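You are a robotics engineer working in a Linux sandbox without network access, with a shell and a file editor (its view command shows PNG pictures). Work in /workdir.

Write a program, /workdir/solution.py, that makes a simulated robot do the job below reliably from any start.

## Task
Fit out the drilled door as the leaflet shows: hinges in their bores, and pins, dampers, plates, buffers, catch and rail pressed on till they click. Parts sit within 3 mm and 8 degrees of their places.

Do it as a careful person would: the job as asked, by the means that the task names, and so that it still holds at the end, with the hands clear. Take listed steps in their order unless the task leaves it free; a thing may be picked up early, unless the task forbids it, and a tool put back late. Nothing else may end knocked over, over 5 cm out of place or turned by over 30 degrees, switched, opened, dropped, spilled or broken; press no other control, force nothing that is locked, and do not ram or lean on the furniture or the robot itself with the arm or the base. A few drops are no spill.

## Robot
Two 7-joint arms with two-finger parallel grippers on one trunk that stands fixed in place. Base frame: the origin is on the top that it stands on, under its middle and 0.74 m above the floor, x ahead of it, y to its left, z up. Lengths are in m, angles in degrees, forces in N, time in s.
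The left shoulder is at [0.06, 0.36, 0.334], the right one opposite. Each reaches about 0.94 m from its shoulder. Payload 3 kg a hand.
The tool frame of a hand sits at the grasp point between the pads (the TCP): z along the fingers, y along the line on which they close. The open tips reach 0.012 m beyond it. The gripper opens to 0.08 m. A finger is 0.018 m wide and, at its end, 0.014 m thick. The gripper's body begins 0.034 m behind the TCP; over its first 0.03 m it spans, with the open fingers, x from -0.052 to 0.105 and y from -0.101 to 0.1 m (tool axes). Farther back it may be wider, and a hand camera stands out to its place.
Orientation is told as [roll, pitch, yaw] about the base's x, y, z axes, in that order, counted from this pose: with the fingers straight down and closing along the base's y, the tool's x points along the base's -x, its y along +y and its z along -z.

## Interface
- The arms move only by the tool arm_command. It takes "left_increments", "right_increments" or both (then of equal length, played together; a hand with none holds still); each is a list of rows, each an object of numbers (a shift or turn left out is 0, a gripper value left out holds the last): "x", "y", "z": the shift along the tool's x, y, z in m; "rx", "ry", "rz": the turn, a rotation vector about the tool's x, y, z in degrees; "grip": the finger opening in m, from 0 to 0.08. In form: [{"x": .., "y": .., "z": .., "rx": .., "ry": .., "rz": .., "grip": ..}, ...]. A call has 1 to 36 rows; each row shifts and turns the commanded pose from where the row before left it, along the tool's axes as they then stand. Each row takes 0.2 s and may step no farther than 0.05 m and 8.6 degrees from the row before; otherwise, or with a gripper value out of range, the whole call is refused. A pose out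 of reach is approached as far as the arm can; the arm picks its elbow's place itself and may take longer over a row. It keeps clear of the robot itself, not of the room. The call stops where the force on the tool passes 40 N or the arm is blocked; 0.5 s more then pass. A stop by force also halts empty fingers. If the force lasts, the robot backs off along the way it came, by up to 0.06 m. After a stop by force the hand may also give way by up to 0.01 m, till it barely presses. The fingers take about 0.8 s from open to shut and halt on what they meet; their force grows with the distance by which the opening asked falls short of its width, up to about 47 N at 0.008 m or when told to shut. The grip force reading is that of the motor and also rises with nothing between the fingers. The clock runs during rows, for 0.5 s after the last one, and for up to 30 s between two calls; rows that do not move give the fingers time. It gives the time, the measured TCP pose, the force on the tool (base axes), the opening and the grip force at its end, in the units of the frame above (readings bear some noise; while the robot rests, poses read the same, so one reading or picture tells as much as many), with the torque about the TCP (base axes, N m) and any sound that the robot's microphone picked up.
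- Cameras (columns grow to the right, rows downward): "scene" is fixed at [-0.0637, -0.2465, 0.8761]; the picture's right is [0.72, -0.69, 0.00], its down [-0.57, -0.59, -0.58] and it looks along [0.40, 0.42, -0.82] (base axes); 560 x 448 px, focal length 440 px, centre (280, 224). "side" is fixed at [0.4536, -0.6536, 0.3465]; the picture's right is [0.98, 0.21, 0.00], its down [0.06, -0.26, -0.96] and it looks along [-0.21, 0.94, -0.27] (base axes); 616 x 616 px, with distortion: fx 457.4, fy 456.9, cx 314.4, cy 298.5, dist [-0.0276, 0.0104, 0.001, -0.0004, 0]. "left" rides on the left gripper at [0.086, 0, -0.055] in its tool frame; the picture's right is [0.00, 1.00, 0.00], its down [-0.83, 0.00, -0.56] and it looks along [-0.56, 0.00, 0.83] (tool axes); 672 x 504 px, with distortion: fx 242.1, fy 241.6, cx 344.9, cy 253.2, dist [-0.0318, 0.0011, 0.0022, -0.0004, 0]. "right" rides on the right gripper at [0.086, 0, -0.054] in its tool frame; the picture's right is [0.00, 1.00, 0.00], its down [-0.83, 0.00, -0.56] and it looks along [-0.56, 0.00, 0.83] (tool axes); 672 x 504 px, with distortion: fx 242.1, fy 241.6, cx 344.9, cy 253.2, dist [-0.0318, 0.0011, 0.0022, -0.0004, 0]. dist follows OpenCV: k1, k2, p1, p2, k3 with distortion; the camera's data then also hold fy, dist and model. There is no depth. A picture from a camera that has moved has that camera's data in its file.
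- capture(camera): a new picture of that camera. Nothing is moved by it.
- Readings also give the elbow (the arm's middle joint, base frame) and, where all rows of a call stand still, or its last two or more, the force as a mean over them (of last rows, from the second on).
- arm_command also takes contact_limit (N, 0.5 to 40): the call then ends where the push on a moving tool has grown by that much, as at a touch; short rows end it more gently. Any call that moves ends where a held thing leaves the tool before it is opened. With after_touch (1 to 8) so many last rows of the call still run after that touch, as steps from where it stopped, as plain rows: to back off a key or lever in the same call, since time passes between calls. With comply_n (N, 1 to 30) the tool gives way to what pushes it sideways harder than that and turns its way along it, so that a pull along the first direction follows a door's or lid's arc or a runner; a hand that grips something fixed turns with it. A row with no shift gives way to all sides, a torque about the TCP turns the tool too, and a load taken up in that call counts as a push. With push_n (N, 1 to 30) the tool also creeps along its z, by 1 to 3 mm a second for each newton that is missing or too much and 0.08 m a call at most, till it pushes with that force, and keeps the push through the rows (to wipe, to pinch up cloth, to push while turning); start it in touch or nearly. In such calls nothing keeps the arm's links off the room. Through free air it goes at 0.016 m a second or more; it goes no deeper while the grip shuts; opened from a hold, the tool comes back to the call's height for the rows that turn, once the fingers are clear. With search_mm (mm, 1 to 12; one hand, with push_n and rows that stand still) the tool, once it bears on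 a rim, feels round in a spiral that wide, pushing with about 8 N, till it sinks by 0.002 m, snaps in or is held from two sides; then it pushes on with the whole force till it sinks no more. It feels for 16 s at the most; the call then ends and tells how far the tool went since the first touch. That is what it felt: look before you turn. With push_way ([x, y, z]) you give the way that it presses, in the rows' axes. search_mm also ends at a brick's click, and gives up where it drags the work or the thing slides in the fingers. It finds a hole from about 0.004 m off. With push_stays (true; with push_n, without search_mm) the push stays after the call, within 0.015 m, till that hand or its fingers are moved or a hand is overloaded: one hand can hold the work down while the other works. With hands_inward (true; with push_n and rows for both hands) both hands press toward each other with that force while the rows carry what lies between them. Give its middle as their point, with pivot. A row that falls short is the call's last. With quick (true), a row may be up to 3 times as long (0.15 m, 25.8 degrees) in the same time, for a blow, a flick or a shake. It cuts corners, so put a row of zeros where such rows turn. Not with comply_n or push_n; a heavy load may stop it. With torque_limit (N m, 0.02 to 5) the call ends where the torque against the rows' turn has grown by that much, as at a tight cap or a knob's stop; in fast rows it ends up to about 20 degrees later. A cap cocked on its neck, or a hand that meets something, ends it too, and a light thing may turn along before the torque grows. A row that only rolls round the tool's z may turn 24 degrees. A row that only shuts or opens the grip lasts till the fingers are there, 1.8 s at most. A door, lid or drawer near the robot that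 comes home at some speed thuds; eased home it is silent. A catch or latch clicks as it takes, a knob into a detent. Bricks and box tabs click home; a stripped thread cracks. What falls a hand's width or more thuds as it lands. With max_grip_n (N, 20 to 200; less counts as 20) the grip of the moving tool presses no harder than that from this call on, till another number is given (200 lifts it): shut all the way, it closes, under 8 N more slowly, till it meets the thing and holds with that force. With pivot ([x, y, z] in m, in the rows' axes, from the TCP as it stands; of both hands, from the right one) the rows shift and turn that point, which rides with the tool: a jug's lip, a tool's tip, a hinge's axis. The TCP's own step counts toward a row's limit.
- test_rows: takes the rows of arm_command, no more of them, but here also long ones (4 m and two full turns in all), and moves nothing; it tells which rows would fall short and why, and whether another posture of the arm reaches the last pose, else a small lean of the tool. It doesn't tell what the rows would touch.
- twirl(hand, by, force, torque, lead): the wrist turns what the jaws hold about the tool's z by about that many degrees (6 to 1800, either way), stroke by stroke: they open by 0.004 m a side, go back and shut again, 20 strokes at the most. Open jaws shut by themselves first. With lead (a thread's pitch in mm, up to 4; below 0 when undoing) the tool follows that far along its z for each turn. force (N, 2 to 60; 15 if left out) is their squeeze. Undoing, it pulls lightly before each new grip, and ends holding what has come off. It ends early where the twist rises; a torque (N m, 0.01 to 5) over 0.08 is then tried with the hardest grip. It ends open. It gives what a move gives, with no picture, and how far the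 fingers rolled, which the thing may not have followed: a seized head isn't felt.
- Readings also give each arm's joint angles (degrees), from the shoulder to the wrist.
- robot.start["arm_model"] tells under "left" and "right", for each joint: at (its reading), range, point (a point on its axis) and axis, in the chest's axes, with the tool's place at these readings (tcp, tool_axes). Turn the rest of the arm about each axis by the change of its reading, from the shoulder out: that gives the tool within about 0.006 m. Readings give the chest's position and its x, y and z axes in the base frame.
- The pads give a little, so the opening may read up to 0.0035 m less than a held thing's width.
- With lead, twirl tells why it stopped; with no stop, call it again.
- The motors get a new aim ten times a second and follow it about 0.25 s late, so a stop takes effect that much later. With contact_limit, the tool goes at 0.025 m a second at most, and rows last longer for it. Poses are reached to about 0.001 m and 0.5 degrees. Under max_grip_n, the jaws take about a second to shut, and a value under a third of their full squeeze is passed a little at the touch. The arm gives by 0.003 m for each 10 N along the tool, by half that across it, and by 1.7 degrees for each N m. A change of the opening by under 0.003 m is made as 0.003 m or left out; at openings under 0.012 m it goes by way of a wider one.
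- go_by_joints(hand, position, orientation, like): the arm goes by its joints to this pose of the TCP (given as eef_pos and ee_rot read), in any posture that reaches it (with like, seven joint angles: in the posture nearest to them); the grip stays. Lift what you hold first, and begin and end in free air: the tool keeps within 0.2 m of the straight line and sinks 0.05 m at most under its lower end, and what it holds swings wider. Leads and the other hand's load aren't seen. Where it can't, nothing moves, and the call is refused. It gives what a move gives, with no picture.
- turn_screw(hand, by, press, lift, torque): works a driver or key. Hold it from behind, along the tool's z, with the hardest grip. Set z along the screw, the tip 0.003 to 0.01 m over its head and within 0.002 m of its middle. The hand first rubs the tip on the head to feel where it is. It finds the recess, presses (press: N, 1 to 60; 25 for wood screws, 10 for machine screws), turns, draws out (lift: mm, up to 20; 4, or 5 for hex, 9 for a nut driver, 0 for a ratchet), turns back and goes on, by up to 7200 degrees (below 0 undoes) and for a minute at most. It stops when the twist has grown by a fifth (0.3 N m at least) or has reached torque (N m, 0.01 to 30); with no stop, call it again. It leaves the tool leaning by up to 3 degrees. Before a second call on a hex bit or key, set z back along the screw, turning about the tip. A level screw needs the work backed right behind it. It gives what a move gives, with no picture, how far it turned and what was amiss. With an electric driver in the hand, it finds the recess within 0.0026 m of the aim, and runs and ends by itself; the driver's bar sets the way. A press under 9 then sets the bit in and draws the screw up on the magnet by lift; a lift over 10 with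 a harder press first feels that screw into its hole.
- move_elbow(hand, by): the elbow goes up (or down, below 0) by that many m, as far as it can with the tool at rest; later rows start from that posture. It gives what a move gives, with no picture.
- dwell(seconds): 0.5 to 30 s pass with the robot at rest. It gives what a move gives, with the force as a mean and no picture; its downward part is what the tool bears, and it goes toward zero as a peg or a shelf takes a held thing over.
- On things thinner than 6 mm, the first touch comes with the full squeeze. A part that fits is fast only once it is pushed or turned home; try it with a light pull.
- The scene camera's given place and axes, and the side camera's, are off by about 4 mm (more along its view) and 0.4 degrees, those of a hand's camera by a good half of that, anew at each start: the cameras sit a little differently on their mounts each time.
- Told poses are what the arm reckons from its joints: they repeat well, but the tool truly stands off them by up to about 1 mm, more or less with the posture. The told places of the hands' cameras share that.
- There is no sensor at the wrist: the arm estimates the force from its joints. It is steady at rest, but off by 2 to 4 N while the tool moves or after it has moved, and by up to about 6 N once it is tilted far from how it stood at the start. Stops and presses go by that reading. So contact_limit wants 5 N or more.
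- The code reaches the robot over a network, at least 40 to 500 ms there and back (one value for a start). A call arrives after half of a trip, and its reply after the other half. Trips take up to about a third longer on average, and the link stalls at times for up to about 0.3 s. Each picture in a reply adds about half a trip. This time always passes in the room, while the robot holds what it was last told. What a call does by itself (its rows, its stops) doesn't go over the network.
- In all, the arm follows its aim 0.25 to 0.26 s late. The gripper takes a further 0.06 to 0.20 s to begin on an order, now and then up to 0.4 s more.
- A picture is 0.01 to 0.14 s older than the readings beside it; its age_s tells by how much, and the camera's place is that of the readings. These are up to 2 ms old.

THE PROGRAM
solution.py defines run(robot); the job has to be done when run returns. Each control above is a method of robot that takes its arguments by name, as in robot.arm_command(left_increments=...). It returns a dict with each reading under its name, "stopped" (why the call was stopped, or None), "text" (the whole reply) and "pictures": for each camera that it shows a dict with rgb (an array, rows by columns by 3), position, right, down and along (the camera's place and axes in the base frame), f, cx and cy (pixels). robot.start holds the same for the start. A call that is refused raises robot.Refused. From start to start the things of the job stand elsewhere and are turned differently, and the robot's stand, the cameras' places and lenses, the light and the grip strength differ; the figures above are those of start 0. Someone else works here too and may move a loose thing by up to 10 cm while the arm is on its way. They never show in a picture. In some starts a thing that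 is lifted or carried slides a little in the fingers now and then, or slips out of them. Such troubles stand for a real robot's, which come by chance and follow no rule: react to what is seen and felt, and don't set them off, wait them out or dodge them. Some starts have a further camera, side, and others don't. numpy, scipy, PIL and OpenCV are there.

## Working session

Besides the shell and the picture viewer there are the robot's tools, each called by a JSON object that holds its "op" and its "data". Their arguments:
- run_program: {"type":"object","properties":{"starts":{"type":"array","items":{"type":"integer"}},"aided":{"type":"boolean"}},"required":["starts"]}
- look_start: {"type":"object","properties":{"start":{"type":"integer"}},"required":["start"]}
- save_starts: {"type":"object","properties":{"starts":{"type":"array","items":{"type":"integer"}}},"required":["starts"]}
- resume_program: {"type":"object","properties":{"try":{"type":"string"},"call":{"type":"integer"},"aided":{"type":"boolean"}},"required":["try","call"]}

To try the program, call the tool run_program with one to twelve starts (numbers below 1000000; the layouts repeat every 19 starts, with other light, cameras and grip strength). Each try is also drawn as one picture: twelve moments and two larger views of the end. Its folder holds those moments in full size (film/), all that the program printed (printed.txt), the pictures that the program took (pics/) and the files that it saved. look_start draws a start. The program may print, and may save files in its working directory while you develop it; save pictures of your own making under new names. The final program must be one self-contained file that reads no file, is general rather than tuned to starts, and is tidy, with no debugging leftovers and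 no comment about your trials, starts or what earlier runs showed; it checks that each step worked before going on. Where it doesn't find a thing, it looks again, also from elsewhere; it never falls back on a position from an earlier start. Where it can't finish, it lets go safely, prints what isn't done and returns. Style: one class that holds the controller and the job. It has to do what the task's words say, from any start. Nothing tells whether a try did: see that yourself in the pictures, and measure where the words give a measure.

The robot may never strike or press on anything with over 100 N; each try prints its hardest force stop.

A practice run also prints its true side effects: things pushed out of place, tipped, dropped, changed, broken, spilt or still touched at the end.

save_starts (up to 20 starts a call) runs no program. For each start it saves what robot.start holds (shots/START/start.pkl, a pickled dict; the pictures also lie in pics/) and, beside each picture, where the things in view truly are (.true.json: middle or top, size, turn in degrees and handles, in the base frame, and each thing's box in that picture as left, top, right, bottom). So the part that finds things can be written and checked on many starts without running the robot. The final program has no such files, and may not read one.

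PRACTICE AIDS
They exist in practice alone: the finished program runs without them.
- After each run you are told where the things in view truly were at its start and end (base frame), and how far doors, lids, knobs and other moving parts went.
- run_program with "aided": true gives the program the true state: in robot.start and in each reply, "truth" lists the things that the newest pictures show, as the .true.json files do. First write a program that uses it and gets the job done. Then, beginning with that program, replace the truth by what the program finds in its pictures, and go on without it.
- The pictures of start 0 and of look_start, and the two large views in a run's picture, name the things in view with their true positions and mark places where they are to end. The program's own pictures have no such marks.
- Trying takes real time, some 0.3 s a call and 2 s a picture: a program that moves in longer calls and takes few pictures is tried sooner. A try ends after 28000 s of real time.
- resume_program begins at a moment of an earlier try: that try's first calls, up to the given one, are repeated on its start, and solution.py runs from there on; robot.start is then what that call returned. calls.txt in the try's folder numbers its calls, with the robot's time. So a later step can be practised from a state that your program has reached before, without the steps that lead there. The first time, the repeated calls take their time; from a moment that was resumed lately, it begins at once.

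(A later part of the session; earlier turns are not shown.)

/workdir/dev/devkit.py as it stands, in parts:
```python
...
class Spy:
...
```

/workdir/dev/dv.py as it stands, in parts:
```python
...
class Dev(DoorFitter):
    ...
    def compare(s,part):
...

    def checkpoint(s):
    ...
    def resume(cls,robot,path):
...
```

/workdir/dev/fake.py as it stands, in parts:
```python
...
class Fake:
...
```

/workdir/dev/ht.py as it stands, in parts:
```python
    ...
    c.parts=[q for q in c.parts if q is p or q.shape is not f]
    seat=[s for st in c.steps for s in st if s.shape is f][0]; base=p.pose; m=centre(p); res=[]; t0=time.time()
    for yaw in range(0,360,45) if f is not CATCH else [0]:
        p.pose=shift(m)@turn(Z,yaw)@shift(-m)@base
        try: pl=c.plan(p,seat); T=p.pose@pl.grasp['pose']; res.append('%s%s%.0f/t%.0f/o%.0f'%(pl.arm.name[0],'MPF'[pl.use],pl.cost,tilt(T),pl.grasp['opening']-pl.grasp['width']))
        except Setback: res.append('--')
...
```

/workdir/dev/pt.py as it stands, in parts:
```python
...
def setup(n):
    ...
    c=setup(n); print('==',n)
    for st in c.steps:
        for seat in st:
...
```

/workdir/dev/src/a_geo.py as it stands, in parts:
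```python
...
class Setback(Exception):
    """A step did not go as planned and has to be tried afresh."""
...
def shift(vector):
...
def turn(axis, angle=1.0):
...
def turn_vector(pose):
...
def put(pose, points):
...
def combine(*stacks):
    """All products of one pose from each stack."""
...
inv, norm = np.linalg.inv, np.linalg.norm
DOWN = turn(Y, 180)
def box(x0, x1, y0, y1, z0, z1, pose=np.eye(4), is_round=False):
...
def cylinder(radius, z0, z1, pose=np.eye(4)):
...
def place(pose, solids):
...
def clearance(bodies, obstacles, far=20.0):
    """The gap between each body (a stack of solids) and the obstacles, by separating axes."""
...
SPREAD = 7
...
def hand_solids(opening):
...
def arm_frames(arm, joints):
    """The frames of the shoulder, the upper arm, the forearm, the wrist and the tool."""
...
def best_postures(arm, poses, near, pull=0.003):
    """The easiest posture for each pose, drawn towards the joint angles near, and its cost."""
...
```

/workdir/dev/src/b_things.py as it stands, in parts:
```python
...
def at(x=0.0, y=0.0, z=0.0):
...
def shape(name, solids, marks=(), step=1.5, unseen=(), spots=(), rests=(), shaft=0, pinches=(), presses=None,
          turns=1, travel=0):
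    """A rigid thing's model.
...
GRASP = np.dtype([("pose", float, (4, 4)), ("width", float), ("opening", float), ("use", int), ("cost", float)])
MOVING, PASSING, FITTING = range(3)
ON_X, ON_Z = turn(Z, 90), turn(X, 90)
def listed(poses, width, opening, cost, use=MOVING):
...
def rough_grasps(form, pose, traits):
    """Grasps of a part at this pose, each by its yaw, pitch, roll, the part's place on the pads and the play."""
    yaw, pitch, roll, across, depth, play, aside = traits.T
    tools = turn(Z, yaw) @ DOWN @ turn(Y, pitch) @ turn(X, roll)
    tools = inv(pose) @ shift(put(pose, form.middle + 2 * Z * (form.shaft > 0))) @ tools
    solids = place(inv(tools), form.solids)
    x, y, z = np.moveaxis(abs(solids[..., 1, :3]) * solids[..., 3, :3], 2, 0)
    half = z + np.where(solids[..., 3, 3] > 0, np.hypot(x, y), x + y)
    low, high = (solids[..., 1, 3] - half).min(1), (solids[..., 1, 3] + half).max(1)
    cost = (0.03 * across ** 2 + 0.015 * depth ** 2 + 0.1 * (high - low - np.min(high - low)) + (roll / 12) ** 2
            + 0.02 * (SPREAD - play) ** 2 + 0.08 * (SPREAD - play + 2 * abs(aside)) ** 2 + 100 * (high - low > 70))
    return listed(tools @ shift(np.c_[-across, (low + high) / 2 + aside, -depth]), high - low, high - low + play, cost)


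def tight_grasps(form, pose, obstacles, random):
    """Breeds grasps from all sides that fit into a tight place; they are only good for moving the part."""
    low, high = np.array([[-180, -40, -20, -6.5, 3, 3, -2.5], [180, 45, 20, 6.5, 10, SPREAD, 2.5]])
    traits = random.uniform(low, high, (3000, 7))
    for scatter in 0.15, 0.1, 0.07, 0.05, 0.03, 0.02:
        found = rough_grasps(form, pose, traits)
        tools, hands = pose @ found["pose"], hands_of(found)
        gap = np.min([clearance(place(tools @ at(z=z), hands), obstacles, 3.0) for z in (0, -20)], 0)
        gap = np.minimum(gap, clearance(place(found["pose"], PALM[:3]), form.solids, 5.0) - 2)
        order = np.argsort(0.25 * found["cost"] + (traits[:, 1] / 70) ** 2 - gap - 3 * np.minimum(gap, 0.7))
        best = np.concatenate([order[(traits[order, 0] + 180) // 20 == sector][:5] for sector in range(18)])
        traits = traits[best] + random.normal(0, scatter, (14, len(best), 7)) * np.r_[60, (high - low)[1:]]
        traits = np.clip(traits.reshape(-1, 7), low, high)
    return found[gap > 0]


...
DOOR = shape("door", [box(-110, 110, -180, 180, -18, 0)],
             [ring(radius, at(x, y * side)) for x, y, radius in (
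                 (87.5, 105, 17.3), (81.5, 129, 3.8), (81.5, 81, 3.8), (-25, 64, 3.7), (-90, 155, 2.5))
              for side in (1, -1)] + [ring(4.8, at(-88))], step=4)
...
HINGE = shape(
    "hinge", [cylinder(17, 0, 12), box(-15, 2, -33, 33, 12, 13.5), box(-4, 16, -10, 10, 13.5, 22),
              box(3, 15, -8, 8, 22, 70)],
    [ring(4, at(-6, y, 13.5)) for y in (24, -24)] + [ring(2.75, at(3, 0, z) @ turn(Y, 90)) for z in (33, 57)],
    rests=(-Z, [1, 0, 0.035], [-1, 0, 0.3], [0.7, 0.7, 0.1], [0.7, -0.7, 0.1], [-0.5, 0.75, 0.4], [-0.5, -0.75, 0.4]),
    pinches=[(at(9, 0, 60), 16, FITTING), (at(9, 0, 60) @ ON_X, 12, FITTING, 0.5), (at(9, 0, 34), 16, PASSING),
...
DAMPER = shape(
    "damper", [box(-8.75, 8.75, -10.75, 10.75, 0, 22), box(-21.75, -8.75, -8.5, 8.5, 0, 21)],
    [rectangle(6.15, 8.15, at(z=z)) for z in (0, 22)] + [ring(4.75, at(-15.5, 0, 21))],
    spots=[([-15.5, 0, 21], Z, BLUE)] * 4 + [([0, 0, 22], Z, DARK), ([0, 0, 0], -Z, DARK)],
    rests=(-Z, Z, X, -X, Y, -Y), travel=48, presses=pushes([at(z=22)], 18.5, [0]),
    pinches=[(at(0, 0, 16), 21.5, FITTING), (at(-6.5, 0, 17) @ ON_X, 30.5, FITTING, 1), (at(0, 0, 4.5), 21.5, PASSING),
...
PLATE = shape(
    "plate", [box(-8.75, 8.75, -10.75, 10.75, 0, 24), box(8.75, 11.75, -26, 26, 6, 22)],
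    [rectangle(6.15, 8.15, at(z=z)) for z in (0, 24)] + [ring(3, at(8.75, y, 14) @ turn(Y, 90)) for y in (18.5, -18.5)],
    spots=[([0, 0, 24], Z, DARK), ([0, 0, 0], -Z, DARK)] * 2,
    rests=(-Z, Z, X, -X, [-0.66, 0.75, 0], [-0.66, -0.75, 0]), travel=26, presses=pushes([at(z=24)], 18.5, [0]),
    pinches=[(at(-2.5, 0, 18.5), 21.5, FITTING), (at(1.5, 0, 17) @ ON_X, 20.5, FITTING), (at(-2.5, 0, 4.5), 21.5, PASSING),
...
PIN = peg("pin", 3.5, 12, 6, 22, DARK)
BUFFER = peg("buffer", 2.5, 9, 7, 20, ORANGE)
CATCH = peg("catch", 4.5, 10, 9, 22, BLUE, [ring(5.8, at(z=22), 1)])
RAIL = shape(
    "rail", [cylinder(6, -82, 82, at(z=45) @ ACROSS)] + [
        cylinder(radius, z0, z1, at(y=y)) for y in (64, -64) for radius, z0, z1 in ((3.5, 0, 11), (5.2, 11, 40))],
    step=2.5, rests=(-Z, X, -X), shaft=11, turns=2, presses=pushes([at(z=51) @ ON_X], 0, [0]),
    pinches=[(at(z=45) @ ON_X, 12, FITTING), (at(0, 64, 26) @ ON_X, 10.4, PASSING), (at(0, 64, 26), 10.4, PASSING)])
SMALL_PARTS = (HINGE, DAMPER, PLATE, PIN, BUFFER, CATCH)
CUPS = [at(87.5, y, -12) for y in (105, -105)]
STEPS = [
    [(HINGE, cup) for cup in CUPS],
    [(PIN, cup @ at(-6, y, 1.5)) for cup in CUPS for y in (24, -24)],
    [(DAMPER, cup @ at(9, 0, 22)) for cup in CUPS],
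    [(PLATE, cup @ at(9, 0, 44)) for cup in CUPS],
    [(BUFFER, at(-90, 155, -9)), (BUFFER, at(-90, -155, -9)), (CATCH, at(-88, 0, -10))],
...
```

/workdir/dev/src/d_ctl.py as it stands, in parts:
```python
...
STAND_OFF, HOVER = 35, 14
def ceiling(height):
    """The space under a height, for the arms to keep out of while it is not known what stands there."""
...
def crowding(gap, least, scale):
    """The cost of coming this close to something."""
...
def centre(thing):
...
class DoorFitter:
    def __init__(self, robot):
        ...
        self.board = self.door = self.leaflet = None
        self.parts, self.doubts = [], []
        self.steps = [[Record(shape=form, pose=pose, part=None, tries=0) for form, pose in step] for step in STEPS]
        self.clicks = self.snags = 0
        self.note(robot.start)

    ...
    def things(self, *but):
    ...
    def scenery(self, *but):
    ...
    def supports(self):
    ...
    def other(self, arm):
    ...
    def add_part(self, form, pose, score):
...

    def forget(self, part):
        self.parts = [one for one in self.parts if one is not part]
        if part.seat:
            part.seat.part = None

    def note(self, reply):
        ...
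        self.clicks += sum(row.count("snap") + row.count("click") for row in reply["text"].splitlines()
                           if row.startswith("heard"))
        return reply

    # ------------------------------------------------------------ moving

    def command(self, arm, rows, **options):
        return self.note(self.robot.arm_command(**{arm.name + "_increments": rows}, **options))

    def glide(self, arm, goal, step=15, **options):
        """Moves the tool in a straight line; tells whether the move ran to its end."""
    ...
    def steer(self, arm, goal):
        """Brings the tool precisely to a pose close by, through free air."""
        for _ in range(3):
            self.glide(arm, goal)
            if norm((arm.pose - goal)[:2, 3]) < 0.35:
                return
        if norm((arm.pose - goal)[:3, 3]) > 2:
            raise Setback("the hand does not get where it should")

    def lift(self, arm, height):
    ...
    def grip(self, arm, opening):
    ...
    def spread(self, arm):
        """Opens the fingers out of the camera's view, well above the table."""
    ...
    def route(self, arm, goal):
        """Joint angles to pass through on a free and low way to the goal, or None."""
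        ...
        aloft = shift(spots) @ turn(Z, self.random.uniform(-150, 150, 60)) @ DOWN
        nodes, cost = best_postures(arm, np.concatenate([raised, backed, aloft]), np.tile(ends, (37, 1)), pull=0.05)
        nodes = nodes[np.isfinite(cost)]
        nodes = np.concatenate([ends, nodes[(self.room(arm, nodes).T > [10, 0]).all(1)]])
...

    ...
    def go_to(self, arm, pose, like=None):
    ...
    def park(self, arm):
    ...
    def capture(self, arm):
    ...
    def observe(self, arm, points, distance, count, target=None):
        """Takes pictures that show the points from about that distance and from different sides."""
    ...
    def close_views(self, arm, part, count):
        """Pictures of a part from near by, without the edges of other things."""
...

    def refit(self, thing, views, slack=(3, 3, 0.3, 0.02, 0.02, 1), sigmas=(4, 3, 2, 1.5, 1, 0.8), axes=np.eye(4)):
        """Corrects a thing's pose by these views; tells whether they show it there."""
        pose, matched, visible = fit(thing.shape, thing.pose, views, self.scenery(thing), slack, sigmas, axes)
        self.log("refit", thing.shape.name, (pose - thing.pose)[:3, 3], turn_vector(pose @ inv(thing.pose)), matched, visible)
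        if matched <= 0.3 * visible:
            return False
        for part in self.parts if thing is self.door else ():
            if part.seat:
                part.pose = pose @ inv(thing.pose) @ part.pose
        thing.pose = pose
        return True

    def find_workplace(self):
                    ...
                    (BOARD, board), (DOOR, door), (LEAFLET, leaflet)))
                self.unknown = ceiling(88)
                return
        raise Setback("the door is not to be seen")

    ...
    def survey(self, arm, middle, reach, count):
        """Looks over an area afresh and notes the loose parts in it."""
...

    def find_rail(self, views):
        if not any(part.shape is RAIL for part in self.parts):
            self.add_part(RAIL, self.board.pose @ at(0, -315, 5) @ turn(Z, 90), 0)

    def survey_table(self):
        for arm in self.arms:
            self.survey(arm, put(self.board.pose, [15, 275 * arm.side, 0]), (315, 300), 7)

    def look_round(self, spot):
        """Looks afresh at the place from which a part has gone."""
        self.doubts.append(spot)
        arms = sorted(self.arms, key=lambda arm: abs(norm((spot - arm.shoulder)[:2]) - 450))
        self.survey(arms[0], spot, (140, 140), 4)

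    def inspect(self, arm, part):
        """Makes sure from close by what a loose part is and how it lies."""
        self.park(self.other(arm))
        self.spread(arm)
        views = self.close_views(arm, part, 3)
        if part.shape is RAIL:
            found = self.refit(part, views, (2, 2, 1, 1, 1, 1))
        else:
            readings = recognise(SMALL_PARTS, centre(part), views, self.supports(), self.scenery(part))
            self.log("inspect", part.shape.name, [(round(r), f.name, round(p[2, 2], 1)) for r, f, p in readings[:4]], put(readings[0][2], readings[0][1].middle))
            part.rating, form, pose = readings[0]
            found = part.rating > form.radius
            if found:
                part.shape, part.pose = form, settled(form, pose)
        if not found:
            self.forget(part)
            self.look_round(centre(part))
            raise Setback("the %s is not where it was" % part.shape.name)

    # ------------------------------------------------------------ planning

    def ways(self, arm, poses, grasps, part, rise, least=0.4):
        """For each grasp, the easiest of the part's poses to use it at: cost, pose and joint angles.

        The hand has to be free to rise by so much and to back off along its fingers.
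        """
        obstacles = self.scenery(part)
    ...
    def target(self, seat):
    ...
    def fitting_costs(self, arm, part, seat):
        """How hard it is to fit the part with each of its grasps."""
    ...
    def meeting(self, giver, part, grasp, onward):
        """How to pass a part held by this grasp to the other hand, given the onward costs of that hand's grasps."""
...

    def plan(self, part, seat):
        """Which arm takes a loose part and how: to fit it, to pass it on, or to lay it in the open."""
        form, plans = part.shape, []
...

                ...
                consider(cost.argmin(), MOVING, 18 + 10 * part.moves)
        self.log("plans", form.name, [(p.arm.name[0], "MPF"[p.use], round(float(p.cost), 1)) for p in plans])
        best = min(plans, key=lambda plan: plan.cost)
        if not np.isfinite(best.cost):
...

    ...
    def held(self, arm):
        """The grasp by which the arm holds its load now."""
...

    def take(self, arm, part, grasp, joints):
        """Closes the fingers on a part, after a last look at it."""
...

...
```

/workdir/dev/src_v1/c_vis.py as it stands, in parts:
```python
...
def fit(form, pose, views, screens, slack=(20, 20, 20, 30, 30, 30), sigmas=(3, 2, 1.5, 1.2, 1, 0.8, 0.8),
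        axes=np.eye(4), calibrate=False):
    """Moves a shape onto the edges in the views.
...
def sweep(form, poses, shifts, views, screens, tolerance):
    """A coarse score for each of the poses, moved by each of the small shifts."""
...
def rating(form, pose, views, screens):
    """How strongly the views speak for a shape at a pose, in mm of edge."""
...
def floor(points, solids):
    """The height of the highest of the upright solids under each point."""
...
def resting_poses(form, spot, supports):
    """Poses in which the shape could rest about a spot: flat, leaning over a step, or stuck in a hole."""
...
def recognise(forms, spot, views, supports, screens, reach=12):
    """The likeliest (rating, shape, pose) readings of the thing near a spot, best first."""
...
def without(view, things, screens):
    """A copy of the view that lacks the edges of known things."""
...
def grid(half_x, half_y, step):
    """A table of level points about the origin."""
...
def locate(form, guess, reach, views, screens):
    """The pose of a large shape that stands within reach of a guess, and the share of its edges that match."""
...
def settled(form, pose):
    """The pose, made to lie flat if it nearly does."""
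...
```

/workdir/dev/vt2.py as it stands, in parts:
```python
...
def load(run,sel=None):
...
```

```bash
cd /workdir/dev; python3 - <<'EOF'
p='src/b_things.py'; s=open(p).read()
s=s.replace("yaw, pitch, roll, across, depth, play, aside = traits.T","yaw, pitch, roll, across, depth, play = traits.T")
s=s.replace('''            + 0.02 * (SPREAD - play) ** 2 + 0.08 * (SPREAD - play + 2 * abs(aside)) ** 2 + 100 * (high - low > 70))
    return listed(tools @ shift(np.c_[-across, (low + high) / 2 + aside, -depth]), high - low, high - low + play, cost)''',
'''            + 0.15 * (SPREAD - play) ** 2 + 100 * (high - low > 70))
    return listed(tools @ shift(np.c_[-across, (low + high) / 2, -depth]), high - low, high - low + play, cost)''')
s=s.replace("[[-180, -40, -20, -6.5, 3, 3, -2.5], [180, 45, 20, 6.5, 10, SPREAD, 2.5]]","[[-180, -40, -20, -6.5, 3, 3], [180, 45, 20, 6.5, 10, SPREAD]]")
s=s.replace("(3000, 7))","(3000, 6))").replace("(14, len(best), 7))","(14, len(best), 6))").replace("traits.reshape(-1, 7)","traits.reshape(-1, 6)")
s=s.replace(" - gap - 3 * np.minimum(gap, 0.7))"," - gap - np.minimum(gap, 1))")
s=s.replace("MOVING, PASSING, FITTING = range(3)","MOVING, PASSING, FITTING, DRAGGING = range(4)")
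open(p,'w').write(s)

p='src/d_ctl.py'; s=open(p).read()
s=s.replace('''        self.parts, self.doubts = [], []
        self.steps = [[Record(shape=form, pose=pose, part=None, tries=0) for form, pose in step] for step in STEPS]
''','''        self.parts, self.mislaid, self.doubts = [], [], []
        self.seats = [Record(shape=form, pose=pose, part=None, done=False) for form, pose in SEATS]
        self.door_in_doubt = False
''')
s=s.replace('''    def forget(self, part):
        self.parts = [one for one in self.parts if one is not part]
        if part.seat:
            part.seat.part = None
''','''    def lose(self, part):
        """Forgets a part and marks the place for a new look."""
        self.parts = [one for one in self.parts if one is not part]
        self.mislaid.append(centre(part) * [1, 1, 0])
        if part.seat:
            part.seat.part = None
''')
s=s.replace('''                           if row.startswith("heard"))
        return reply
''','''                           if row.startswith("heard"))
        for arm in self.arms:
            if arm.load and arm.opening < 1.5:
                part, arm.load = arm.load, None
                self.lose(part)
                raise Setback("the %s has slipped away" % part.shape.name)
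        return reply
''')
s=s.replace('''        for _ in range(3):
            self.glide(arm, goal)
            if norm((arm.pose - goal)[:2, 3]) < 0.35:
                return
''','''        for tolerance in 0.4, 0.6, 0.8:
            self.glide(arm, goal)
            if norm((arm.pose - goal)[:2, 3]) < tolerance:
                return
''')
s=s.replace('''        nodes, cost = best_postures(arm, np.concatenate([raised, backed, aloft]), np.tile(ends, (37, 1)), pull=0.05)
''','''        between = np.linspace(*ends, 7)[1:-1].repeat(8, 0) + self.random.normal(0, 8, (40, 7))
        arched = arm_frames(arm, between)[-1]
        arched[:, 2, 3] = np.maximum(arched[:, 2, 3], self.random.uniform(130, 330, 40))
        nodes, cost = best_postures(arm, np.concatenate([raised, backed, aloft, arched]),
                                    np.concatenate([np.tile(ends, (37, 1)), between]), pull=0.05)
''')
s=s.replace('''axes=np.eye(4)):
        """Corrects a thing's pose''','''axes=np.eye(4)):
        """Corrects a thing's pose''')
s=s.replace('''        if matched <= 0.3 * visible:
            return False
        for part in self.parts if thing is self.door else ():
            if part.seat:
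                part.pose = pose @ inv(thing.pose) @ part.pose
        thing.pose = pose
        return True
''','''        if matched <= (0.6 if thing is self.door else 0.25) * visible:
            return False
        self.relocate(thing, pose)
        return True
''')
s=s.replace('''    def lose(self, part):''','''    def relocate(self, thing, pose):
        for part in self.parts if thing is self.door else ():
            if part.seat:
                part.pose = pose @ inv(thing.pose) @ part.pose
        thing.pose = pose

    def lose(self, part):''')
s=s.replace('''                self.unknown = ceiling(88)
''','''                self.unknown = ceiling(88)
                self.fixed += [box(-400, 600, 650 * side, 1100 * side, -9, 150, board[0]) for side in (1, -1)]
''')
a=s.index('    def find_rail(self'); b=s.index('    # ------------------------------------------------------------ planning')
s=s[:a]+'''    def find_rail(self, views):
        if not any(part.shape is RAIL for part in self.parts):
            self.add_part(RAIL, self.board.pose @ at(0, -315, 5) @ turn(Z, 90), 0)

    def survey_table(self):
        for arm in self.arms:
            self.survey(arm, put(self.board.pose, [15, 275 * arm.side, 0]), (315, 300), 7)

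    def handiest(self, spot):
        """The arm that is best placed to look at a spot; after setbacks, at times the other one."""
        arm = min(self.arms, key=lambda arm: abs(norm((spot - arm.shoulder)[:2]) - 450))
        return self.other(arm) if self.snags % 4 == 3 else arm

    def look_round(self):
        """Looks afresh at the place from which a part has gone."""
        spot = self.mislaid[-1]
        self.survey(self.handiest(spot), spot, (140, 140), 4)
        self.doubts.append(self.mislaid.pop())

    def find_door(self, arm):
        """Finds the door again from above."""
        self.park(self.other(arm))
        views = self.observe(arm, put(self.door.pose, grid(110, 170, 55).reshape(-1, 3) + 2 * Z), 260, 3)
        if not self.refit(self.door, views, (5, 5, 0.001, 0.001, 0.001, 2)):
            pose, share = locate(DOOR, self.door.pose, (120, 120), views, ())
            if share < 0.3:
                raise Setback("the door is not to be seen")
            self.relocate(self.door, pose)
        self.door_in_doubt = False

    def inspect(self, arm, part):
        """Makes sure from close by what a loose part is and how it lies."""
        self.park(self.other(arm))
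        self.spread(arm)
        views = self.close_views(arm, part, 3)
        if part.shape is RAIL:
            found = self.refit(part, views, (2, 2, 1, 1, 1, 1))
        else:
            readings = recognise(SMALL_PARTS, centre(part), views, self.supports(), self.scenery(part))
            self.log("inspect", part.shape.name, [(round(r), f.name, round(p[2, 2], 1)) for r, f, p in readings[:4]], put(readings[0][2], readings[0][1].middle))
            part.rating, form, pose = readings[0]
            found = part.rating > form.radius
            if found:
                part.shape, part.pose = form, settled(form, pose)
        if not found:
            self.lose(part)
            raise Setback("the %s is not where it was" % part.shape.name)

'''+s[b:]
s=s.replace('''        self.log("plans", form.name, [(p.arm.name[0], "MPF"[p.use], round(float(p.cost), 1)) for p in plans])
''','''        if min(plan.cost for plan in plans) > 28 - 3 * part.tries:
            plans += self.drags(part)
        self.log("plans", form.name, [(p.arm.name[0], "MPFD"[p.use], round(float(p.cost), 1)) for p in plans if p.cost < 99])
''')
s=s.replace('''    def plan(self, part, seat):''','''    def drags(self, part):
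        """Plans to draw a part under the fingertips to where there is more room round it."""
        edges, solids = put(part.pose, part.shape.edges[:, :3]), place(part.pose, part.shape.solids)
        top = edges[edges[:, 2] > edges[:, 2].max() - 1].mean(0)
        tips = listed(combine(inv(part.pose) @ shift(top + Z), turn(Z, np.arange(0, 360, 15)), DOWN,
                              turn(Y, [0, 8, -8, 16, -16]), turn(X, [0, 8, -8]), at(z=-12)), 0, 0, 0)
        pulls = put(turn(Z, np.arange(0, 360, 10)), np.outer([25, 45, 70], X)).reshape(-1, 3)
        trails = place(shift(np.linspace(pulls / 5, pulls, 6, axis=1) + 3 * Z), solids)
        below = floor(top[None], self.supports())
        free = (clearance(trails, self.scenery(part)).min(1) > 0) & (floor(top + pulls, self.supports()) == below)
        leeway = (clearance(trails[:, -1], self.fixed[1:], 120.0) / 3 - norm(pulls, axis=1) / 20
                  + clearance(trails[:, -1], [s for s in self.scenery(part) if s[2, 3] + s[3, 2] > below + 1], 25.0))
        plans = []
        for arm in self.arms:
            start = self.ways(arm, part.pose[None], tips, part, 30)
            for rank, i in enumerate(np.argsort(-leeway - 1000 * free)[:min(5, free.sum())]):
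                cost = np.max([start.cost] + [self.ways(arm, shift([pulls[i] * share]) @ part.pose, tips, part, 30).cost
                                              for share in (0.5, 1)], 0)
                j = cost.argmin()
                plans.append(Record(cost=cost[j] + 24 + rank / 2 - 3 * part.tries, arm=arm, grasp=tips[j], use=DRAGGING,
                                    joints=start.joints[j], pull=pulls[i]))
        return plans

    def plan(self, part, seat):''')
s=s.replace('''"""Which arm takes a loose part and how: to fit it, to pass it on, or to lay it in the open."""''','''"""Which arm takes a loose part and how: to fit it, to pass it on, or to bring it into the open."""''')
a=s.index('    def take(self')
s=s[:a]+'''    def approach(self, arm, part, grasp, joints):
        """Brings the open fingers to a part, after a last look at it; gives by what pose they miss it."""
        hold = grasp["pose"]
        self.grip(arm, grasp["opening"])
        self.go_to(arm, part.pose @ hold @ at(z=-STAND_OFF), joints)
        before = centre(part)
        view = without(self.capture(arm), self.things(part), self.scenery())
        seen = self.refit(part, [view], (0.5, 0.5, 0.3, 0.3, 0.3, 1), (3, 2, 1.5, 1, 0.8))
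        if not seen or norm(centre(part) - before) > 2.5:
            raise Setback("the %s has been moved" % part.shape.name)
        self.steer(arm, part.pose @ hold @ at(z=-14))
        self.glide(arm, part.pose @ hold @ at(z=0 if grasp["width"] else 5), step=2, contact_limit=6)
        self.log("reached", (inv(part.pose @ hold) @ arm.pose)[:3, 3], turn_vector(inv(part.pose @ hold) @ arm.pose))
        return inv(part.pose @ hold) @ arm.pose

    def take(self, arm, part, grasp, joints):
        """Closes the fingers on a part."""
        miss = self.approach(arm, part, grasp, joints)
        if norm(miss[:3, 3]) < 3.5:
            self.grip(arm, 0)
        error = arm.opening - grasp["width"] + 0.5
        if error > 2 or error < (0.4 * -grasp["width"] - 2 if grasp["use"] == MOVING else -2):
            self.withdraw(arm, grasp["opening"])
            raise Setback("the fingers do not close on the %s" % part.shape.name)
        part.pose = arm.pose @ inv(grasp["pose"] @ shift(miss[:3, 3] * [1, 0, 1]) @ turn(turn_vector(miss) * Y))
        arm.load, arm.grasp = part, grasp

    def withdraw(self, arm, opening=None):
        """Lets go and backs off."""
        arm.load = None
        self.grip(arm, opening or arm.opening + SPREAD + 0.5)
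        self.glide(arm, arm.pose @ at(z=-STAND_OFF), step=12)

    def drag(self, arm, part, plan):
        """Draws a part along under the shut fingertips."""
        self.approach(arm, part, plan.grasp, plan.joints)
        self.glide(arm, shift(plan.pull - 1.5 * Z) @ arm.pose, step=4, contact_limit=15)
        self.glide(arm, arm.pose @ at(z=-STAND_OFF), step=8)
        part.pose = shift(plan.pull / 2) @ part.pose
        self.lose(part)

    def choose(self, form):
        """The most promising loose part of a kind: well seen, not hemmed in, or in the way on the door."""
        loose = [part for part in self.parts if part.shape is form and not part.seat]

        def promise(part):
            near = [norm(centre(one) - centre(part)) for one in loose]
            doubts = sum(norm((centre(part) - spot)[:2]) < 15 for spot in self.doubts)
            on_door = (abs(put(inv(self.door.pose), centre(part)))[:2] < [110, 180]).all()
            return min(part.rating / form.radius, 3) - part.tries - doubts - np.exp(-np.divide(near, 25)).sum() + 2 * on_door

        return max(loose, key=promise, default=None)

    def fetch(self, seat):
        """Picks up a part for the seat."""
        part = self.choose(seat.shape)
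        if not part or part.tries > 3:
            self.survey_table()
            raise Setback("no %s within reach" % seat.shape.name)
        try:
            self.inspect(self.handiest(centre(part)), part)
            self.compare(part)
            if part.shape is not seat.shape:
                raise Setback("that is no %s" % seat.shape.name)
            plan = self.plan(part, seat)
            self.park(self.other(plan.arm))
            if plan.use == DRAGGING:
                return self.drag(plan.arm, part, plan)
            self.take(plan.arm, part, plan.grasp, plan.joints)
        except Setback:
            part.tries += 1
            raise
        part.next = plan.use
        self.glide(plan.arm, at(z=30) @ plan.arm.pose, step=5)

    def sight_load(self, arm):
        """Finds how the load sits between the pads, by the camera of the other hand."""
        part, viewer = arm.load, self.other(arm)
        self.spread(viewer)
        views = self.close_views(viewer, part, 2)
        pivot = shift(centre(part))
        poses = pivot @ turn(arm.pose[:3, 1], np.arange(-24, 25, 6)) @ inv(pivot) @ part.pose
        shifts = grid(9, 9, 1.5).reshape(-1, 3) @ arm.pose[:3, [0, 2, 1]].T
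        scores = sweep(part.shape, poses, shifts, views, self.scenery(part), 1.5)
        i, j = np.unravel_index(scores.argmax(), scores.shape)
        fits = [fit(part.shape, pose, views, self.scenery(part), (2, 2, 2, 1.5, 2.5, 1.5), axes=arm.pose)[0]
                for pose in (part.pose, shift(shifts[j]) @ poses[i])]
        ratings = [rating(part.shape, pose, views, self.scenery(part)) for pose in fits]
        best = int(ratings[1] > ratings[0] + 4)
        self.log("sighted", ratings, shifts[j], i - 4, (fits[best] - part.pose)[:3, 3], turn_vector(fits[best] @ inv(part.pose)))
        if ratings[best] < 0.4 * part.shape.radius:
            raise Setback("the %s is not seen between the fingers" % part.shape.name)
        part.pose = fits[best]

    def hand_over(self, giver, seat):
        """Passes the load to the other hand."""
        part, taker = giver.load, self.other(giver)
        onward = self.fitting_costs(taker, part, seat)
        plan = self.meeting(giver, part, self.held(giver)[0], onward)
        if not np.isfinite(plan.cost):
            raise Setback("the hands cannot meet")
        self.park(taker)
        self.go_to(giver, plan.pose @ inv(part.pose) @ giver.pose, plan.give_joints)
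        self.sight_load(giver)
        hand = place(part.pose @ plan.grasp["pose"], hand_solids(plan.grasp["opening"]))
        if clearance(hand, place(giver.pose, hand_solids(giver.opening))) < 0:
            raise Setback("the %s has slid in the fingers" % part.shape.name)
        self.take(taker, part, plan.grasp, plan.get_joints)
        part.next = FITTING
        self.withdraw(giver)

    def put_down(self, arm):
        """Lays the load on a free place of the door, where both hands can get at it."""
        part, form = arm.load, arm.load.shape
        self.park(self.other(arm))
        spots = put(self.door.pose, [[x, y, 0] for x in (25, -55) for y in (0, 30, -30, 110, -110)])
        free = clearance(place(shift(spots), [cylinder(form.radius, 1, 30)]), self.scenery(part, self.door, self.board), 40.0)
        spot = spots[(free - np.arange(len(spots)) + self.random.uniform(0, 5 * (part.moves + self.snags), len(spots))).argmax()]
        rests = [poses for poses in resting_poses(form, spot, self.supports()) if poses[0, 2, 3] > spot[2] - 1]
        way = self.ways(arm, at(z=1.5) @ combine(np.concatenate(rests), form.symmetry), self.held(arm), part, 40, -1.5)
        if not np.isfinite(way.cost[0]):
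            raise Setback("no place to lay the %s" % form.name)
        goal = way.poses[0] @ inv(part.pose) @ arm.pose
        self.go_to(arm, at(z=14) @ goal, way.joints[0])
        self.glide(arm, at(z=-6) @ goal, step=1, contact_limit=5)
        part.moves, part.tries = part.moves + 1, 0
        self.withdraw(arm)

    # ------------------------------------------------------------ fitting

    def push(self, arm, force):
        """Pushes straight down till a click is heard or the tool sinks no more."""
        clicks = self.clicks
        for _ in range(5):
            before = arm.pose[2, 3]
            self.command(arm, [{}] * 8, push_n=force, push_way=(-arm.pose[2, :3]).tolist())
            if self.clicks > clicks or before - arm.pose[2, 3] < 1:
                return

    def sight_door(self, arm):
        """Corrects the door's pose for this posture of the arm; gives the view."""
        view = self.capture(arm)
        if not self.refit(self.door, [view], (3, 3, 1, 0.02, 0.02, 1)):
            self.door_in_doubt = True
            raise Setback("the door has been moved")
        return view

    def hold_over(self, arm, seat):
        """Brings the load precisely over its seat."""
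        part, form = arm.load, seat.shape
        self.park(self.other(arm))
        way = self.ways(arm, self.target(seat) @ form.symmetry, self.held(arm), part, form.travel + HOVER, -1)
        if not np.isfinite(way.cost[0]):
            part.next = PASSING
            raise Setback("the %s cannot be fitted as it is held" % form.name)
        turned = inv(self.target(seat)) @ way.poses[0]

        def above(height):
            return at(z=form.travel + height) @ self.target(seat) @ turned @ inv(part.pose) @ arm.pose

        self.go_to(arm, above(HOVER), way.joints[0])
        before = put(part.pose, form.edges[:, :3])
        seen = self.refit(part, [self.sight_door(arm)], (0.5, 0.2, 0.5, 0.5, 2, 0.5), axes=arm.pose)
        if not seen or self.snags % 2 or norm(put(part.pose, form.edges[:, :3]) - before, axis=1).max() > 3:
            self.sight_load(arm)
            self.park(self.other(arm))
            if not np.isfinite(self.ways(arm, self.target(seat) @ turned[None], self.held(arm), part, HOVER, -2).cost[0]):
                raise Setback("the %s has slid in the fingers" % form.name)
        self.compare(part)
        self.steer(arm, above(5))

    def insert(self, arm, seat):
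        """Sets the load on its seat, pushes it in and lets go."""
        part, form = arm.load, seat.shape
        self.hold_over(arm, seat)
        clicks = self.clicks

        def height():
            return (part.pose - self.target(seat))[2, 3]

        def outside():
            return height() > form.travel - 3.5 and self.clicks == clicks

        self.glide(arm, shift((self.target(seat) - part.pose)[:3, 3] - 2 * Z) @ arm.pose, step=2, contact_limit=8)
        self.log("height", height(), "of", form.travel)
        if outside() and form.shaft:
            self.push(arm, 14)
        if outside():
            self.command(arm, [{}] * 3, push_n=12, search_mm=4, push_way=(-arm.pose[2, :3]).tolist())
            self.log("searched", height(), (part.pose - self.target(seat))[:2, 3])
        if not outside() and self.clicks == clicks and (form is not HINGE or height() > 1.5):
            self.push(arm, 12 if form is HINGE else 26)
        self.log("pushed", height(), (part.pose - self.target(seat))[:2, 3], self.clicks - clicks)
        if height() > (2.5 if form is HINGE else form.travel - 5) and self.clicks == clicks:
            self.lift(arm, form.travel + HOVER - height())
            self.door_in_doubt = True
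            raise Setback("the %s does not go in" % form.name)
        self.withdraw(arm)
        part.seat, seat.part, part.pose = seat, part, self.target(seat)
        seat.done = form is HINGE or self.clicks > clicks
        self.sight_door(arm)
        self.compare(part)
        self.log("SEATED", form.name, seat.done)

    def press(self, seat):
        """Presses a part that sits on its seat with the fingertips till it clicks."""
        part, form = seat.part, seat.shape
        ways = [self.ways(arm, part.pose @ form.symmetry, form.presses, part, 30) for arm in self.arms]
        arm, way = min(zip(self.arms, ways), key=lambda pair: pair[1].cost.min() + pair[0].pose[2, 3] / 50)
        i, clicks = way.cost.argmin(), self.clicks
        if not np.isfinite(way.cost[i]):
            raise Setback("no way to press the %s" % form.name)
        relative = inv(part.pose) @ way.poses[i] @ form.presses["pose"][i]
        self.park(self.other(arm))
        self.grip(arm, form.presses["opening"][i])
        self.go_to(arm, at(z=max(form.travel, 20) + 5) @ part.pose @ relative, way.joints[i])
        self.sight_door(arm)
        home = part.pose @ relative
        self.steer(arm, at(z=max(form.travel, 12) + 2) @ home)
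        missing = self.glide(arm, at(z=-6) @ home, step=2, contact_limit=7) and self.clicks == clicks
        for force in 18, 30:
            if not missing and self.clicks == clicks:
                self.push(arm, force)
        if not missing and self.clicks == clicks:
            self.glide(arm, at(z=-8) @ arm.pose, step=1)
        height = (arm.pose - home)[2, 3]
        self.lift(arm, max(form.travel, 30))
        self.log("PRESSED", form.name, height, self.clicks - clicks, missing)
        seat.done = self.clicks > clicks or not missing and height < 0.8
        if missing:
            self.lose(part)
        if not seat.done:
            raise Setback("the %s does not click" % form.name)

    # ------------------------------------------------------------ the job

    def holder(self):
        return next((arm for arm in self.arms if arm.load), None)

    def advance(self, seat):
        """Does the next thing that brings a part home to the seat."""
        arm = self.holder()
        if self.door_in_doubt:
            self.find_door(arm or self.handiest(centre(self.door)))
        elif self.mislaid and not arm:
            self.look_round()
        else:
            if seat.part:
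                self.press(seat)
            elif not arm:
                self.fetch(seat)
            elif arm.load.next == FITTING:
                self.insert(arm, seat)
            elif arm.load.next == PASSING:
                self.hand_over(arm, seat)
            else:
                self.put_down(arm)
            self.snags = 0

    def fill(self, seat):
        """Works on a seat till its part is home, and changes the approach when setbacks recur."""
        for _ in range(40):
            try:
                self.advance(seat)
            except Setback as reason:
                self.snags += 1
                self.log("SETBACK", reason)
                if self.snags > 14:
                    raise
                if self.holder() and self.snags % 4 == 0:
                    part = self.holder().load
                    part.next = PASSING if part.next == MOVING else MOVING
            self.checkpoint()
            if seat.done:
                return
        raise Setback("the %s cannot be brought home" % seat.shape.name)

    def persist(self, action, *arguments):
        for tries_left in 2, 1, 0:
            try:
                return action(*arguments)
            except Setback:
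                if not tries_left:
                    raise

    def let_go(self, arm):
        """Lays down what the hand still holds, or at least lowers it till it bears."""
        try:
            self.persist(self.put_down, arm)
        except Setback:
            if arm.load:
                self.glide(arm, at(z=-min(arm.pose[2, 3], 170)) @ arm.pose, step=5, contact_limit=6)
                self.withdraw(arm)

    def run(self):
        try:
            self.persist(self.find_workplace)
            for arm in self.arms:
                self.persist(self.calibrate, arm)
            self.persist(self.survey_table)
            self.checkpoint()
            for seat in self.seats:
                self.fill(seat)
        except (Setback, self.robot.Refused) as reason:
            print("Stopped:", reason)
        self.finish()

    def finish(self):
        for action, arm in product((self.let_go, self.park), self.arms):
            try:
                if arm.load or action == self.park:
                    self.persist(action, arm)
            except (Setback, self.robot.Refused) as reason:
                print("While clearing the hands:", reason)
        missing = [seat.shape.name for seat in self.seats if not seat.done]
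        print("Not fitted: " + ", ".join(missing) if missing else "The door is fitted out.")


def run(robot):
    DoorFitter(robot).run()
'''
open(p,'w').write(s)

p='src/b_things.py'; s=open(p).read()
a=s.index('STEPS = [')
s=s[:a]+'''SEATS = ([(HINGE, cup) for cup in CUPS] + [(PIN, cup @ at(-6, y, 1.5)) for cup in CUPS for y in (24, -24)]
         + [(DAMPER, cup @ at(9, 0, 22)) for cup in CUPS] + [(PLATE, cup @ at(9, 0, 44)) for cup in CUPS]
         + [(BUFFER, at(-90, y, -9)) for y in (155, -155)] + [(CATCH, at(-88, 0, -10)), (RAIL, at(-25, 0, -11))])
'''
open(p,'w').write(s)
for p in 'pt.py','ht.py':
    s=open(p).read()
    s=s.replace("[s for st in c.steps for s in st if s.shape is f]","[s for s in c.seats if s.shape is f]").replace("for st in c.steps:","for st in [c.seats]:").replace("'MPF'","'MPFD'")
    s=s.replace("pl.grasp['opening']-pl.grasp['width']))","pl.grasp['opening']-pl.grasp['width'])+(str(pl.pull[:2].round()) if pl.use==3 else ''))")
    open(p,'w').write(s)
EOF
sed -i 's/range(0,360,45)/range(0,180,45)/' ht.py
export OMP_NUM_THREADS=1 OPENBLAS_NUM_THREADS=1; (python3 ht.py 0 1 3 > /tmp/h1.txt 2>&1 &  python3 ht.py 2 7 8 > /tmp/h2.txt 2>&1; wait); cat /tmp/h1.txt /tmp/h2.txt
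```

```text
2 pin [ 205. -287.   15.] yaw0 167 lM27/t35/o4 lD26/t18/o0[70.  0.] lM25/t23/o5 lD26/t18/o0[69. 12.] 12s
3 pin [ 206. -381.   15.] yaw0 157 rP17/t0/o7 -- -- rD29/t11/o0[70.  0.] 12s
10 pin [ 178. -173.   15.] yaw0 -9 lM21/t1/o6 lM21/t1/o7 lP11/t15/o7 lP12/t0/o7 8s
4 pin [ 136. -247.    6.] yaw0 93 rD29/t18/o0[-12.  69.] -- -- -- 16s
16 catch [ 127. -249.   12.] yaw0 0 rM23/t45/o7 7s
15 damper [149. 449.  18.] yaw0 90 lF7/t42/o7 lM26/t37/o6 lM23/t41/o7 lM25/t37/o6 7s
```

```bash
cd /workdir/dev; cat > ht4.py <<'EOF'
from pt import *
for n,f,xy in [(3,PIN,(207,-381)),(4,PIN,(136,-248))]:
  for yaw in 0,45,90:
    c=setup(n); p=min([p for p in c.parts if p.shape is f],key=lambda p:norm(centre(p)[:2]-xy)); 
    c.parts=[q for q in c.parts if q is p or q.shape is not f]
    m=centre(p); p.pose=shift(m)@turn(Z,yaw)@shift(-m)@p.pose
    W=c.ways; out=[]
    def ways(arm,poses,g,part,rise,least=.4):
        r=W(arm,poses,g,part,rise,least); out.append('%s%s:%d/%.0f'%(arm.name[0],(poses[0]-p.pose)[:2,3].round().astype(int),np.isfinite(r.cost).sum(),r.cost.min())); return r
    c.ways=ways; P=c.drags(p); print(n,yaw,' '.join(out[:1]+out[2:11:2]+out[11:12]+out[13::2]))
EOF
export OMP_NUM_THREADS=1; python3 ht4.py
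```

```text
3 0 l[0 0]:0/inf l[70  0]:2/5 l[ 69 -12]:0/inf l[45  0]:0/inf l[44 -8]:0/inf l[25 -4]:0/inf r[0 0]:1/5 r[70  0]:98/2 r[ 69 -12]:35/3 r[45  0]:33/3 r[44 -8]:23/3 r[25 -4]:18/3
3 45 l[0 0]:0/inf l[70  0]:0/inf l[45  0]:0/inf l[ 69 -12]:0/inf l[25  0]:0/inf l[69 12]:2/6 r[0 0]:1/4 r[70  0]:95/2 r[45  0]:30/3 r[ 69 -12]:12/3 r[25  0]:21/3 r[69 12]:15/4
3 90 l[0 0]:0/inf l[70  0]:0/inf l[45  0]:0/inf l[ 69 -12]:0/inf l[44 -8]:0/inf l[25 -4]:0/inf r[0 0]:2/4 r[70  0]:82/2 r[45  0]:31/3 r[ 69 -12]:0/inf r[44 -8]:0/inf r[25 -4]:5/4
4 0 l[0 0]:3/3 l[-12  69]:95/1 l[-24  66]:69/1 l[-35  61]:49/1 l[-15  42]:45/1 l[-45  54]:35/1 r[0 0]:3/5 r[-12  69]:135/3 r[-24  66]:98/3 r[-35  61]:74/3 r[-15  42]:62/3 r[-45  54]:55/3
4 45 l[0 0]:0/inf l[-24  66]:64/1 l[-12  69]:81/1 l[-35  61]:41/1 l[-45  54]:31/1 l[-15  42]:41/1 r[0 0]:0/inf r[-24  66]:91/3 r[-12  69]:106/3 r[-35  61]:65/3 r[-45  54]:50/3 r[-15  42]:56/3
4 90 l[0 0]:0/inf l[-24  66]:56/1 l[-35  61]:35/1 l[-12  69]:79/1 l[-45  54]:23/1 l[-22  39]:32/1 r[0 0]:0/inf r[-24  66]:78/3 r[-35  61]:58/3 r[-12  69]:103/3 r[-45  54]:41/3 r[-22  39]:42/3
```

```bash
cd /workdir/dev; python3 - <<'EOF'
p='src/d_ctl.py'; s=open(p).read()
a=s.index('        tips = listed(combine(inv(part.pose) @ shift(top'); b=s.index('        pulls = put(')
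s=s[:a]+'''        yaw, pitch, roll, x, y = self.random.uniform(-1, 1, (5, 8000)) * np.c_[[180, 25, 12, 6, 9]]
        tools = shift(top + Z) @ turn(Z, yaw) @ DOWN @ turn(Y, pitch) @ turn(X, roll) @ shift(np.c_[x, y, 0 * x - 12])
        tips = listed(inv(part.pose) @ tools, 0, 0, (x / 6) ** 2 + (y / 9) ** 2)
        hands = place(tools, hand_solids(0))
        tips = tips[np.argsort(tips["cost"] + crowding(clearance(hands, self.scenery(part), 7.0), 0.4, 2))[:200]]
'''+s[b:]
s=s.replace("cost=cost[j] + 24 + rank / 2","cost=cost[j] + 22 + rank / 2")
open(p,'w').write(s)
EOF
export OMP_NUM_THREADS=1 OPENBLAS_NUM_THREADS=1; (python3 ht.py 0 1 > /tmp/h1.txt 2>&1 &  python3 ht.py 2 > /tmp/h2.txt 2>&1; wait); cat /tmp/h1.txt /tmp/h2.txt
```

```text
2 pin [ 205. -287.   15.] yaw0 167 lM27/t35/o4 lD24/t22/o0[70.  0.] lM25/t23/o6 lD24/t20/o0[70.  0.] 14s
3 pin [ 206. -381.   15.] yaw0 157 rP17/t0/o7 rD27/t15/o0[70.  0.] rD27/t16/o0[70.  0.] rD26/t15/o0[45.  0.] 13s
4 pin [ 136. -247.    6.] yaw0 93 lD24/t21/o0[-12.  69.] lD24/t22/o0[-24.  66.] lD27/t17/o0[-24.  66.] lD26/t21/o0[-24.  66.] 19s
```

```bash
cd /workdir/dev; cat > job.py <<'EOF'
from dv import *
import traceback
def main(robot,ck=None,order=None,pre=None):
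    try:
        if not ck: return Dev(Spy(robot)).run()
        c=Dev.resume(Spy(robot),'/workdir/runs/'+ck); c.note(robot.start)
        if pre: pre(c)
        try:
            for i in order or range(14):
                if not c.seats[i].done: c.fill(c.seats[i])
        except Setback as e: print('Stopped',e)
        c.finish()
    except Exception: traceback.print_exc(file=sys.stdout)
EOF
cat > ../solution.py <<'EOF'
import sys; sys.path.insert(0,'/workdir/dev')
from job import main
def run(robot): main(robot)
EOF
cat > t5.py <<'EOF'
from pt import *
c=Dev.resume(Spy(Fake(11)),'/workdir/runs/012_start11/ck0185.pkl'); c.snags=0
a=c.arms[0]; print(a.name,a.joints); part=a.load
seat=Record(shape=PIN,pose=SEATS[2][1])
g=listed((inv(part.pose)@a.pose)[None],12,19,0)
way=c.ways(a,c.target(seat)@PIN.symmetry,g,part,26,-1); print(way.cost,way.joints)
goal=at(z=26)@way.poses[0]@g['pose'][0]; J=best_postures(a,goal[None],way.joints[0],.1)[0][0]
for k in range(6):
    t=time.time(); r=c.route(a,J); print(r and [arm_frames(a,q)[-1][:3,3].round() for q in r],round(time.time()-t,1))
# presses
c=setup(11)
for seat in c.seats:
    p=[p for p in c.parts if p.shape is seat.shape and not p.seat][0]; p.seat=seat; p.pose=c.target(seat); f=p.shape
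    if f is HINGE: continue
    out=[]
    for a in c.arms:
        w=c.ways(a,p.pose@f.symmetry,f.presses,p,30); i=w.cost.argmin(); T=w.poses[i]@f.presses['pose'][i]
        out.append('%s %.1f %s %s | fit %.1f'%(a.name[0],w.cost[i],(T-p.pose)[:3,3].round(),Rotation.from_matrix((T@DOWN)[:3,:3]).as_euler('xyz',degrees=True).round(),c.fitting_costs(a,p,seat).min()))
    print(f.name,*out)
EOF
export OMP_NUM_THREADS=1; python3 t5.py; python3 -m pyflakes src/d_ctl.py 2>&1 | grep -v "may be undefined\|import \*" | head
```

```text
left [-43.7  17.6  65.8 150.9  82.6  62.2  57.6]
[2.3] [[ 31.8  10.9 -19.6 161.4  75.2  18.7  29. ]]
None 1.7
None 2.3
None 1.9
None 2.2
None 1.4
None 0.9
pin l 2.1 [-2.  7. 34.] [  0.   4. 105.] | fit 2.9 r 2.3 [-3.  5. 34.] [ -0.  -0. 120.] | fit 3.4
pin l 1.8 [-2. -7. 34.] [   0.    4. -105.] | fit 2.5 r 1.8 [-5. -5. 34.] [   0.    4. -135.] | fit 2.5
pin l 1.4 [-3.  6. 34.] [  0.  -4. -60.] | fit 2.6 r 1.3 [-3.  5. 34.] [ -0.  -0. 120.] | fit 2.1
pin l 1.2 [-3. -6. 34.] [   0.    4. -120.] | fit 1.9 r 1.4 [-3. -6. 34.] [ 0. -4. 60.] | fit 2.2
damper l 3.3 [ 0.  0. 34.] [  0.  -0. 180.] | fit 1.0 r 3.4 [ 0.  0. 34.] [  0.  -0. 180.] | fit 1.5
damper l 2.7 [ 0.  0. 34.] [ 0. -0.  0.] | fit 0.8 r 2.8 [ 0.  0. 34.] [  0.  -0. 180.] | fit 0.9
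plate l 2.7 [ 0.  0. 36.] [ 0. -0.  0.] | fit 1.3 r 2.6 [ 0.  0. 36.] [  0.  -0. 180.] | fit 1.4
plate l 2.0 [ 0.  0. 36.] [ 0. -0.  0.] | fit 0.7 r 2.1 [ 0.  0. 36.] [  0.  -0. 180.] | fit 0.8
buffer l inf [ 0.  0. 32.] [ 0. -0.  0.] | fit 4.4 r inf [ 0.  0. 32.] [ 0. -0.  0.] | fit inf
buffer l 0.8 [ 0.  0. 32.] [   0.   -0. -150.] | fit 1.5 r 0.5 [ 0.  0. 32.] [  0.  -0. 120.] | fit 1.2
catch l 2.6 [ 0.  0. 34.] [ 0. -0. -0.] | fit 3.0 r 0.6 [ 0.  0. 34.] [  0.  -0. 120.] | fit 1.3
rail l 3.2 [ 0.  1. 63.] [ 0.  4. 90.] | fit 2.1 r 0.7 [ 0.  0. 63.] [ 0. -0. 90.] | fit 1.0
python3.13: No module named pyflakes
```

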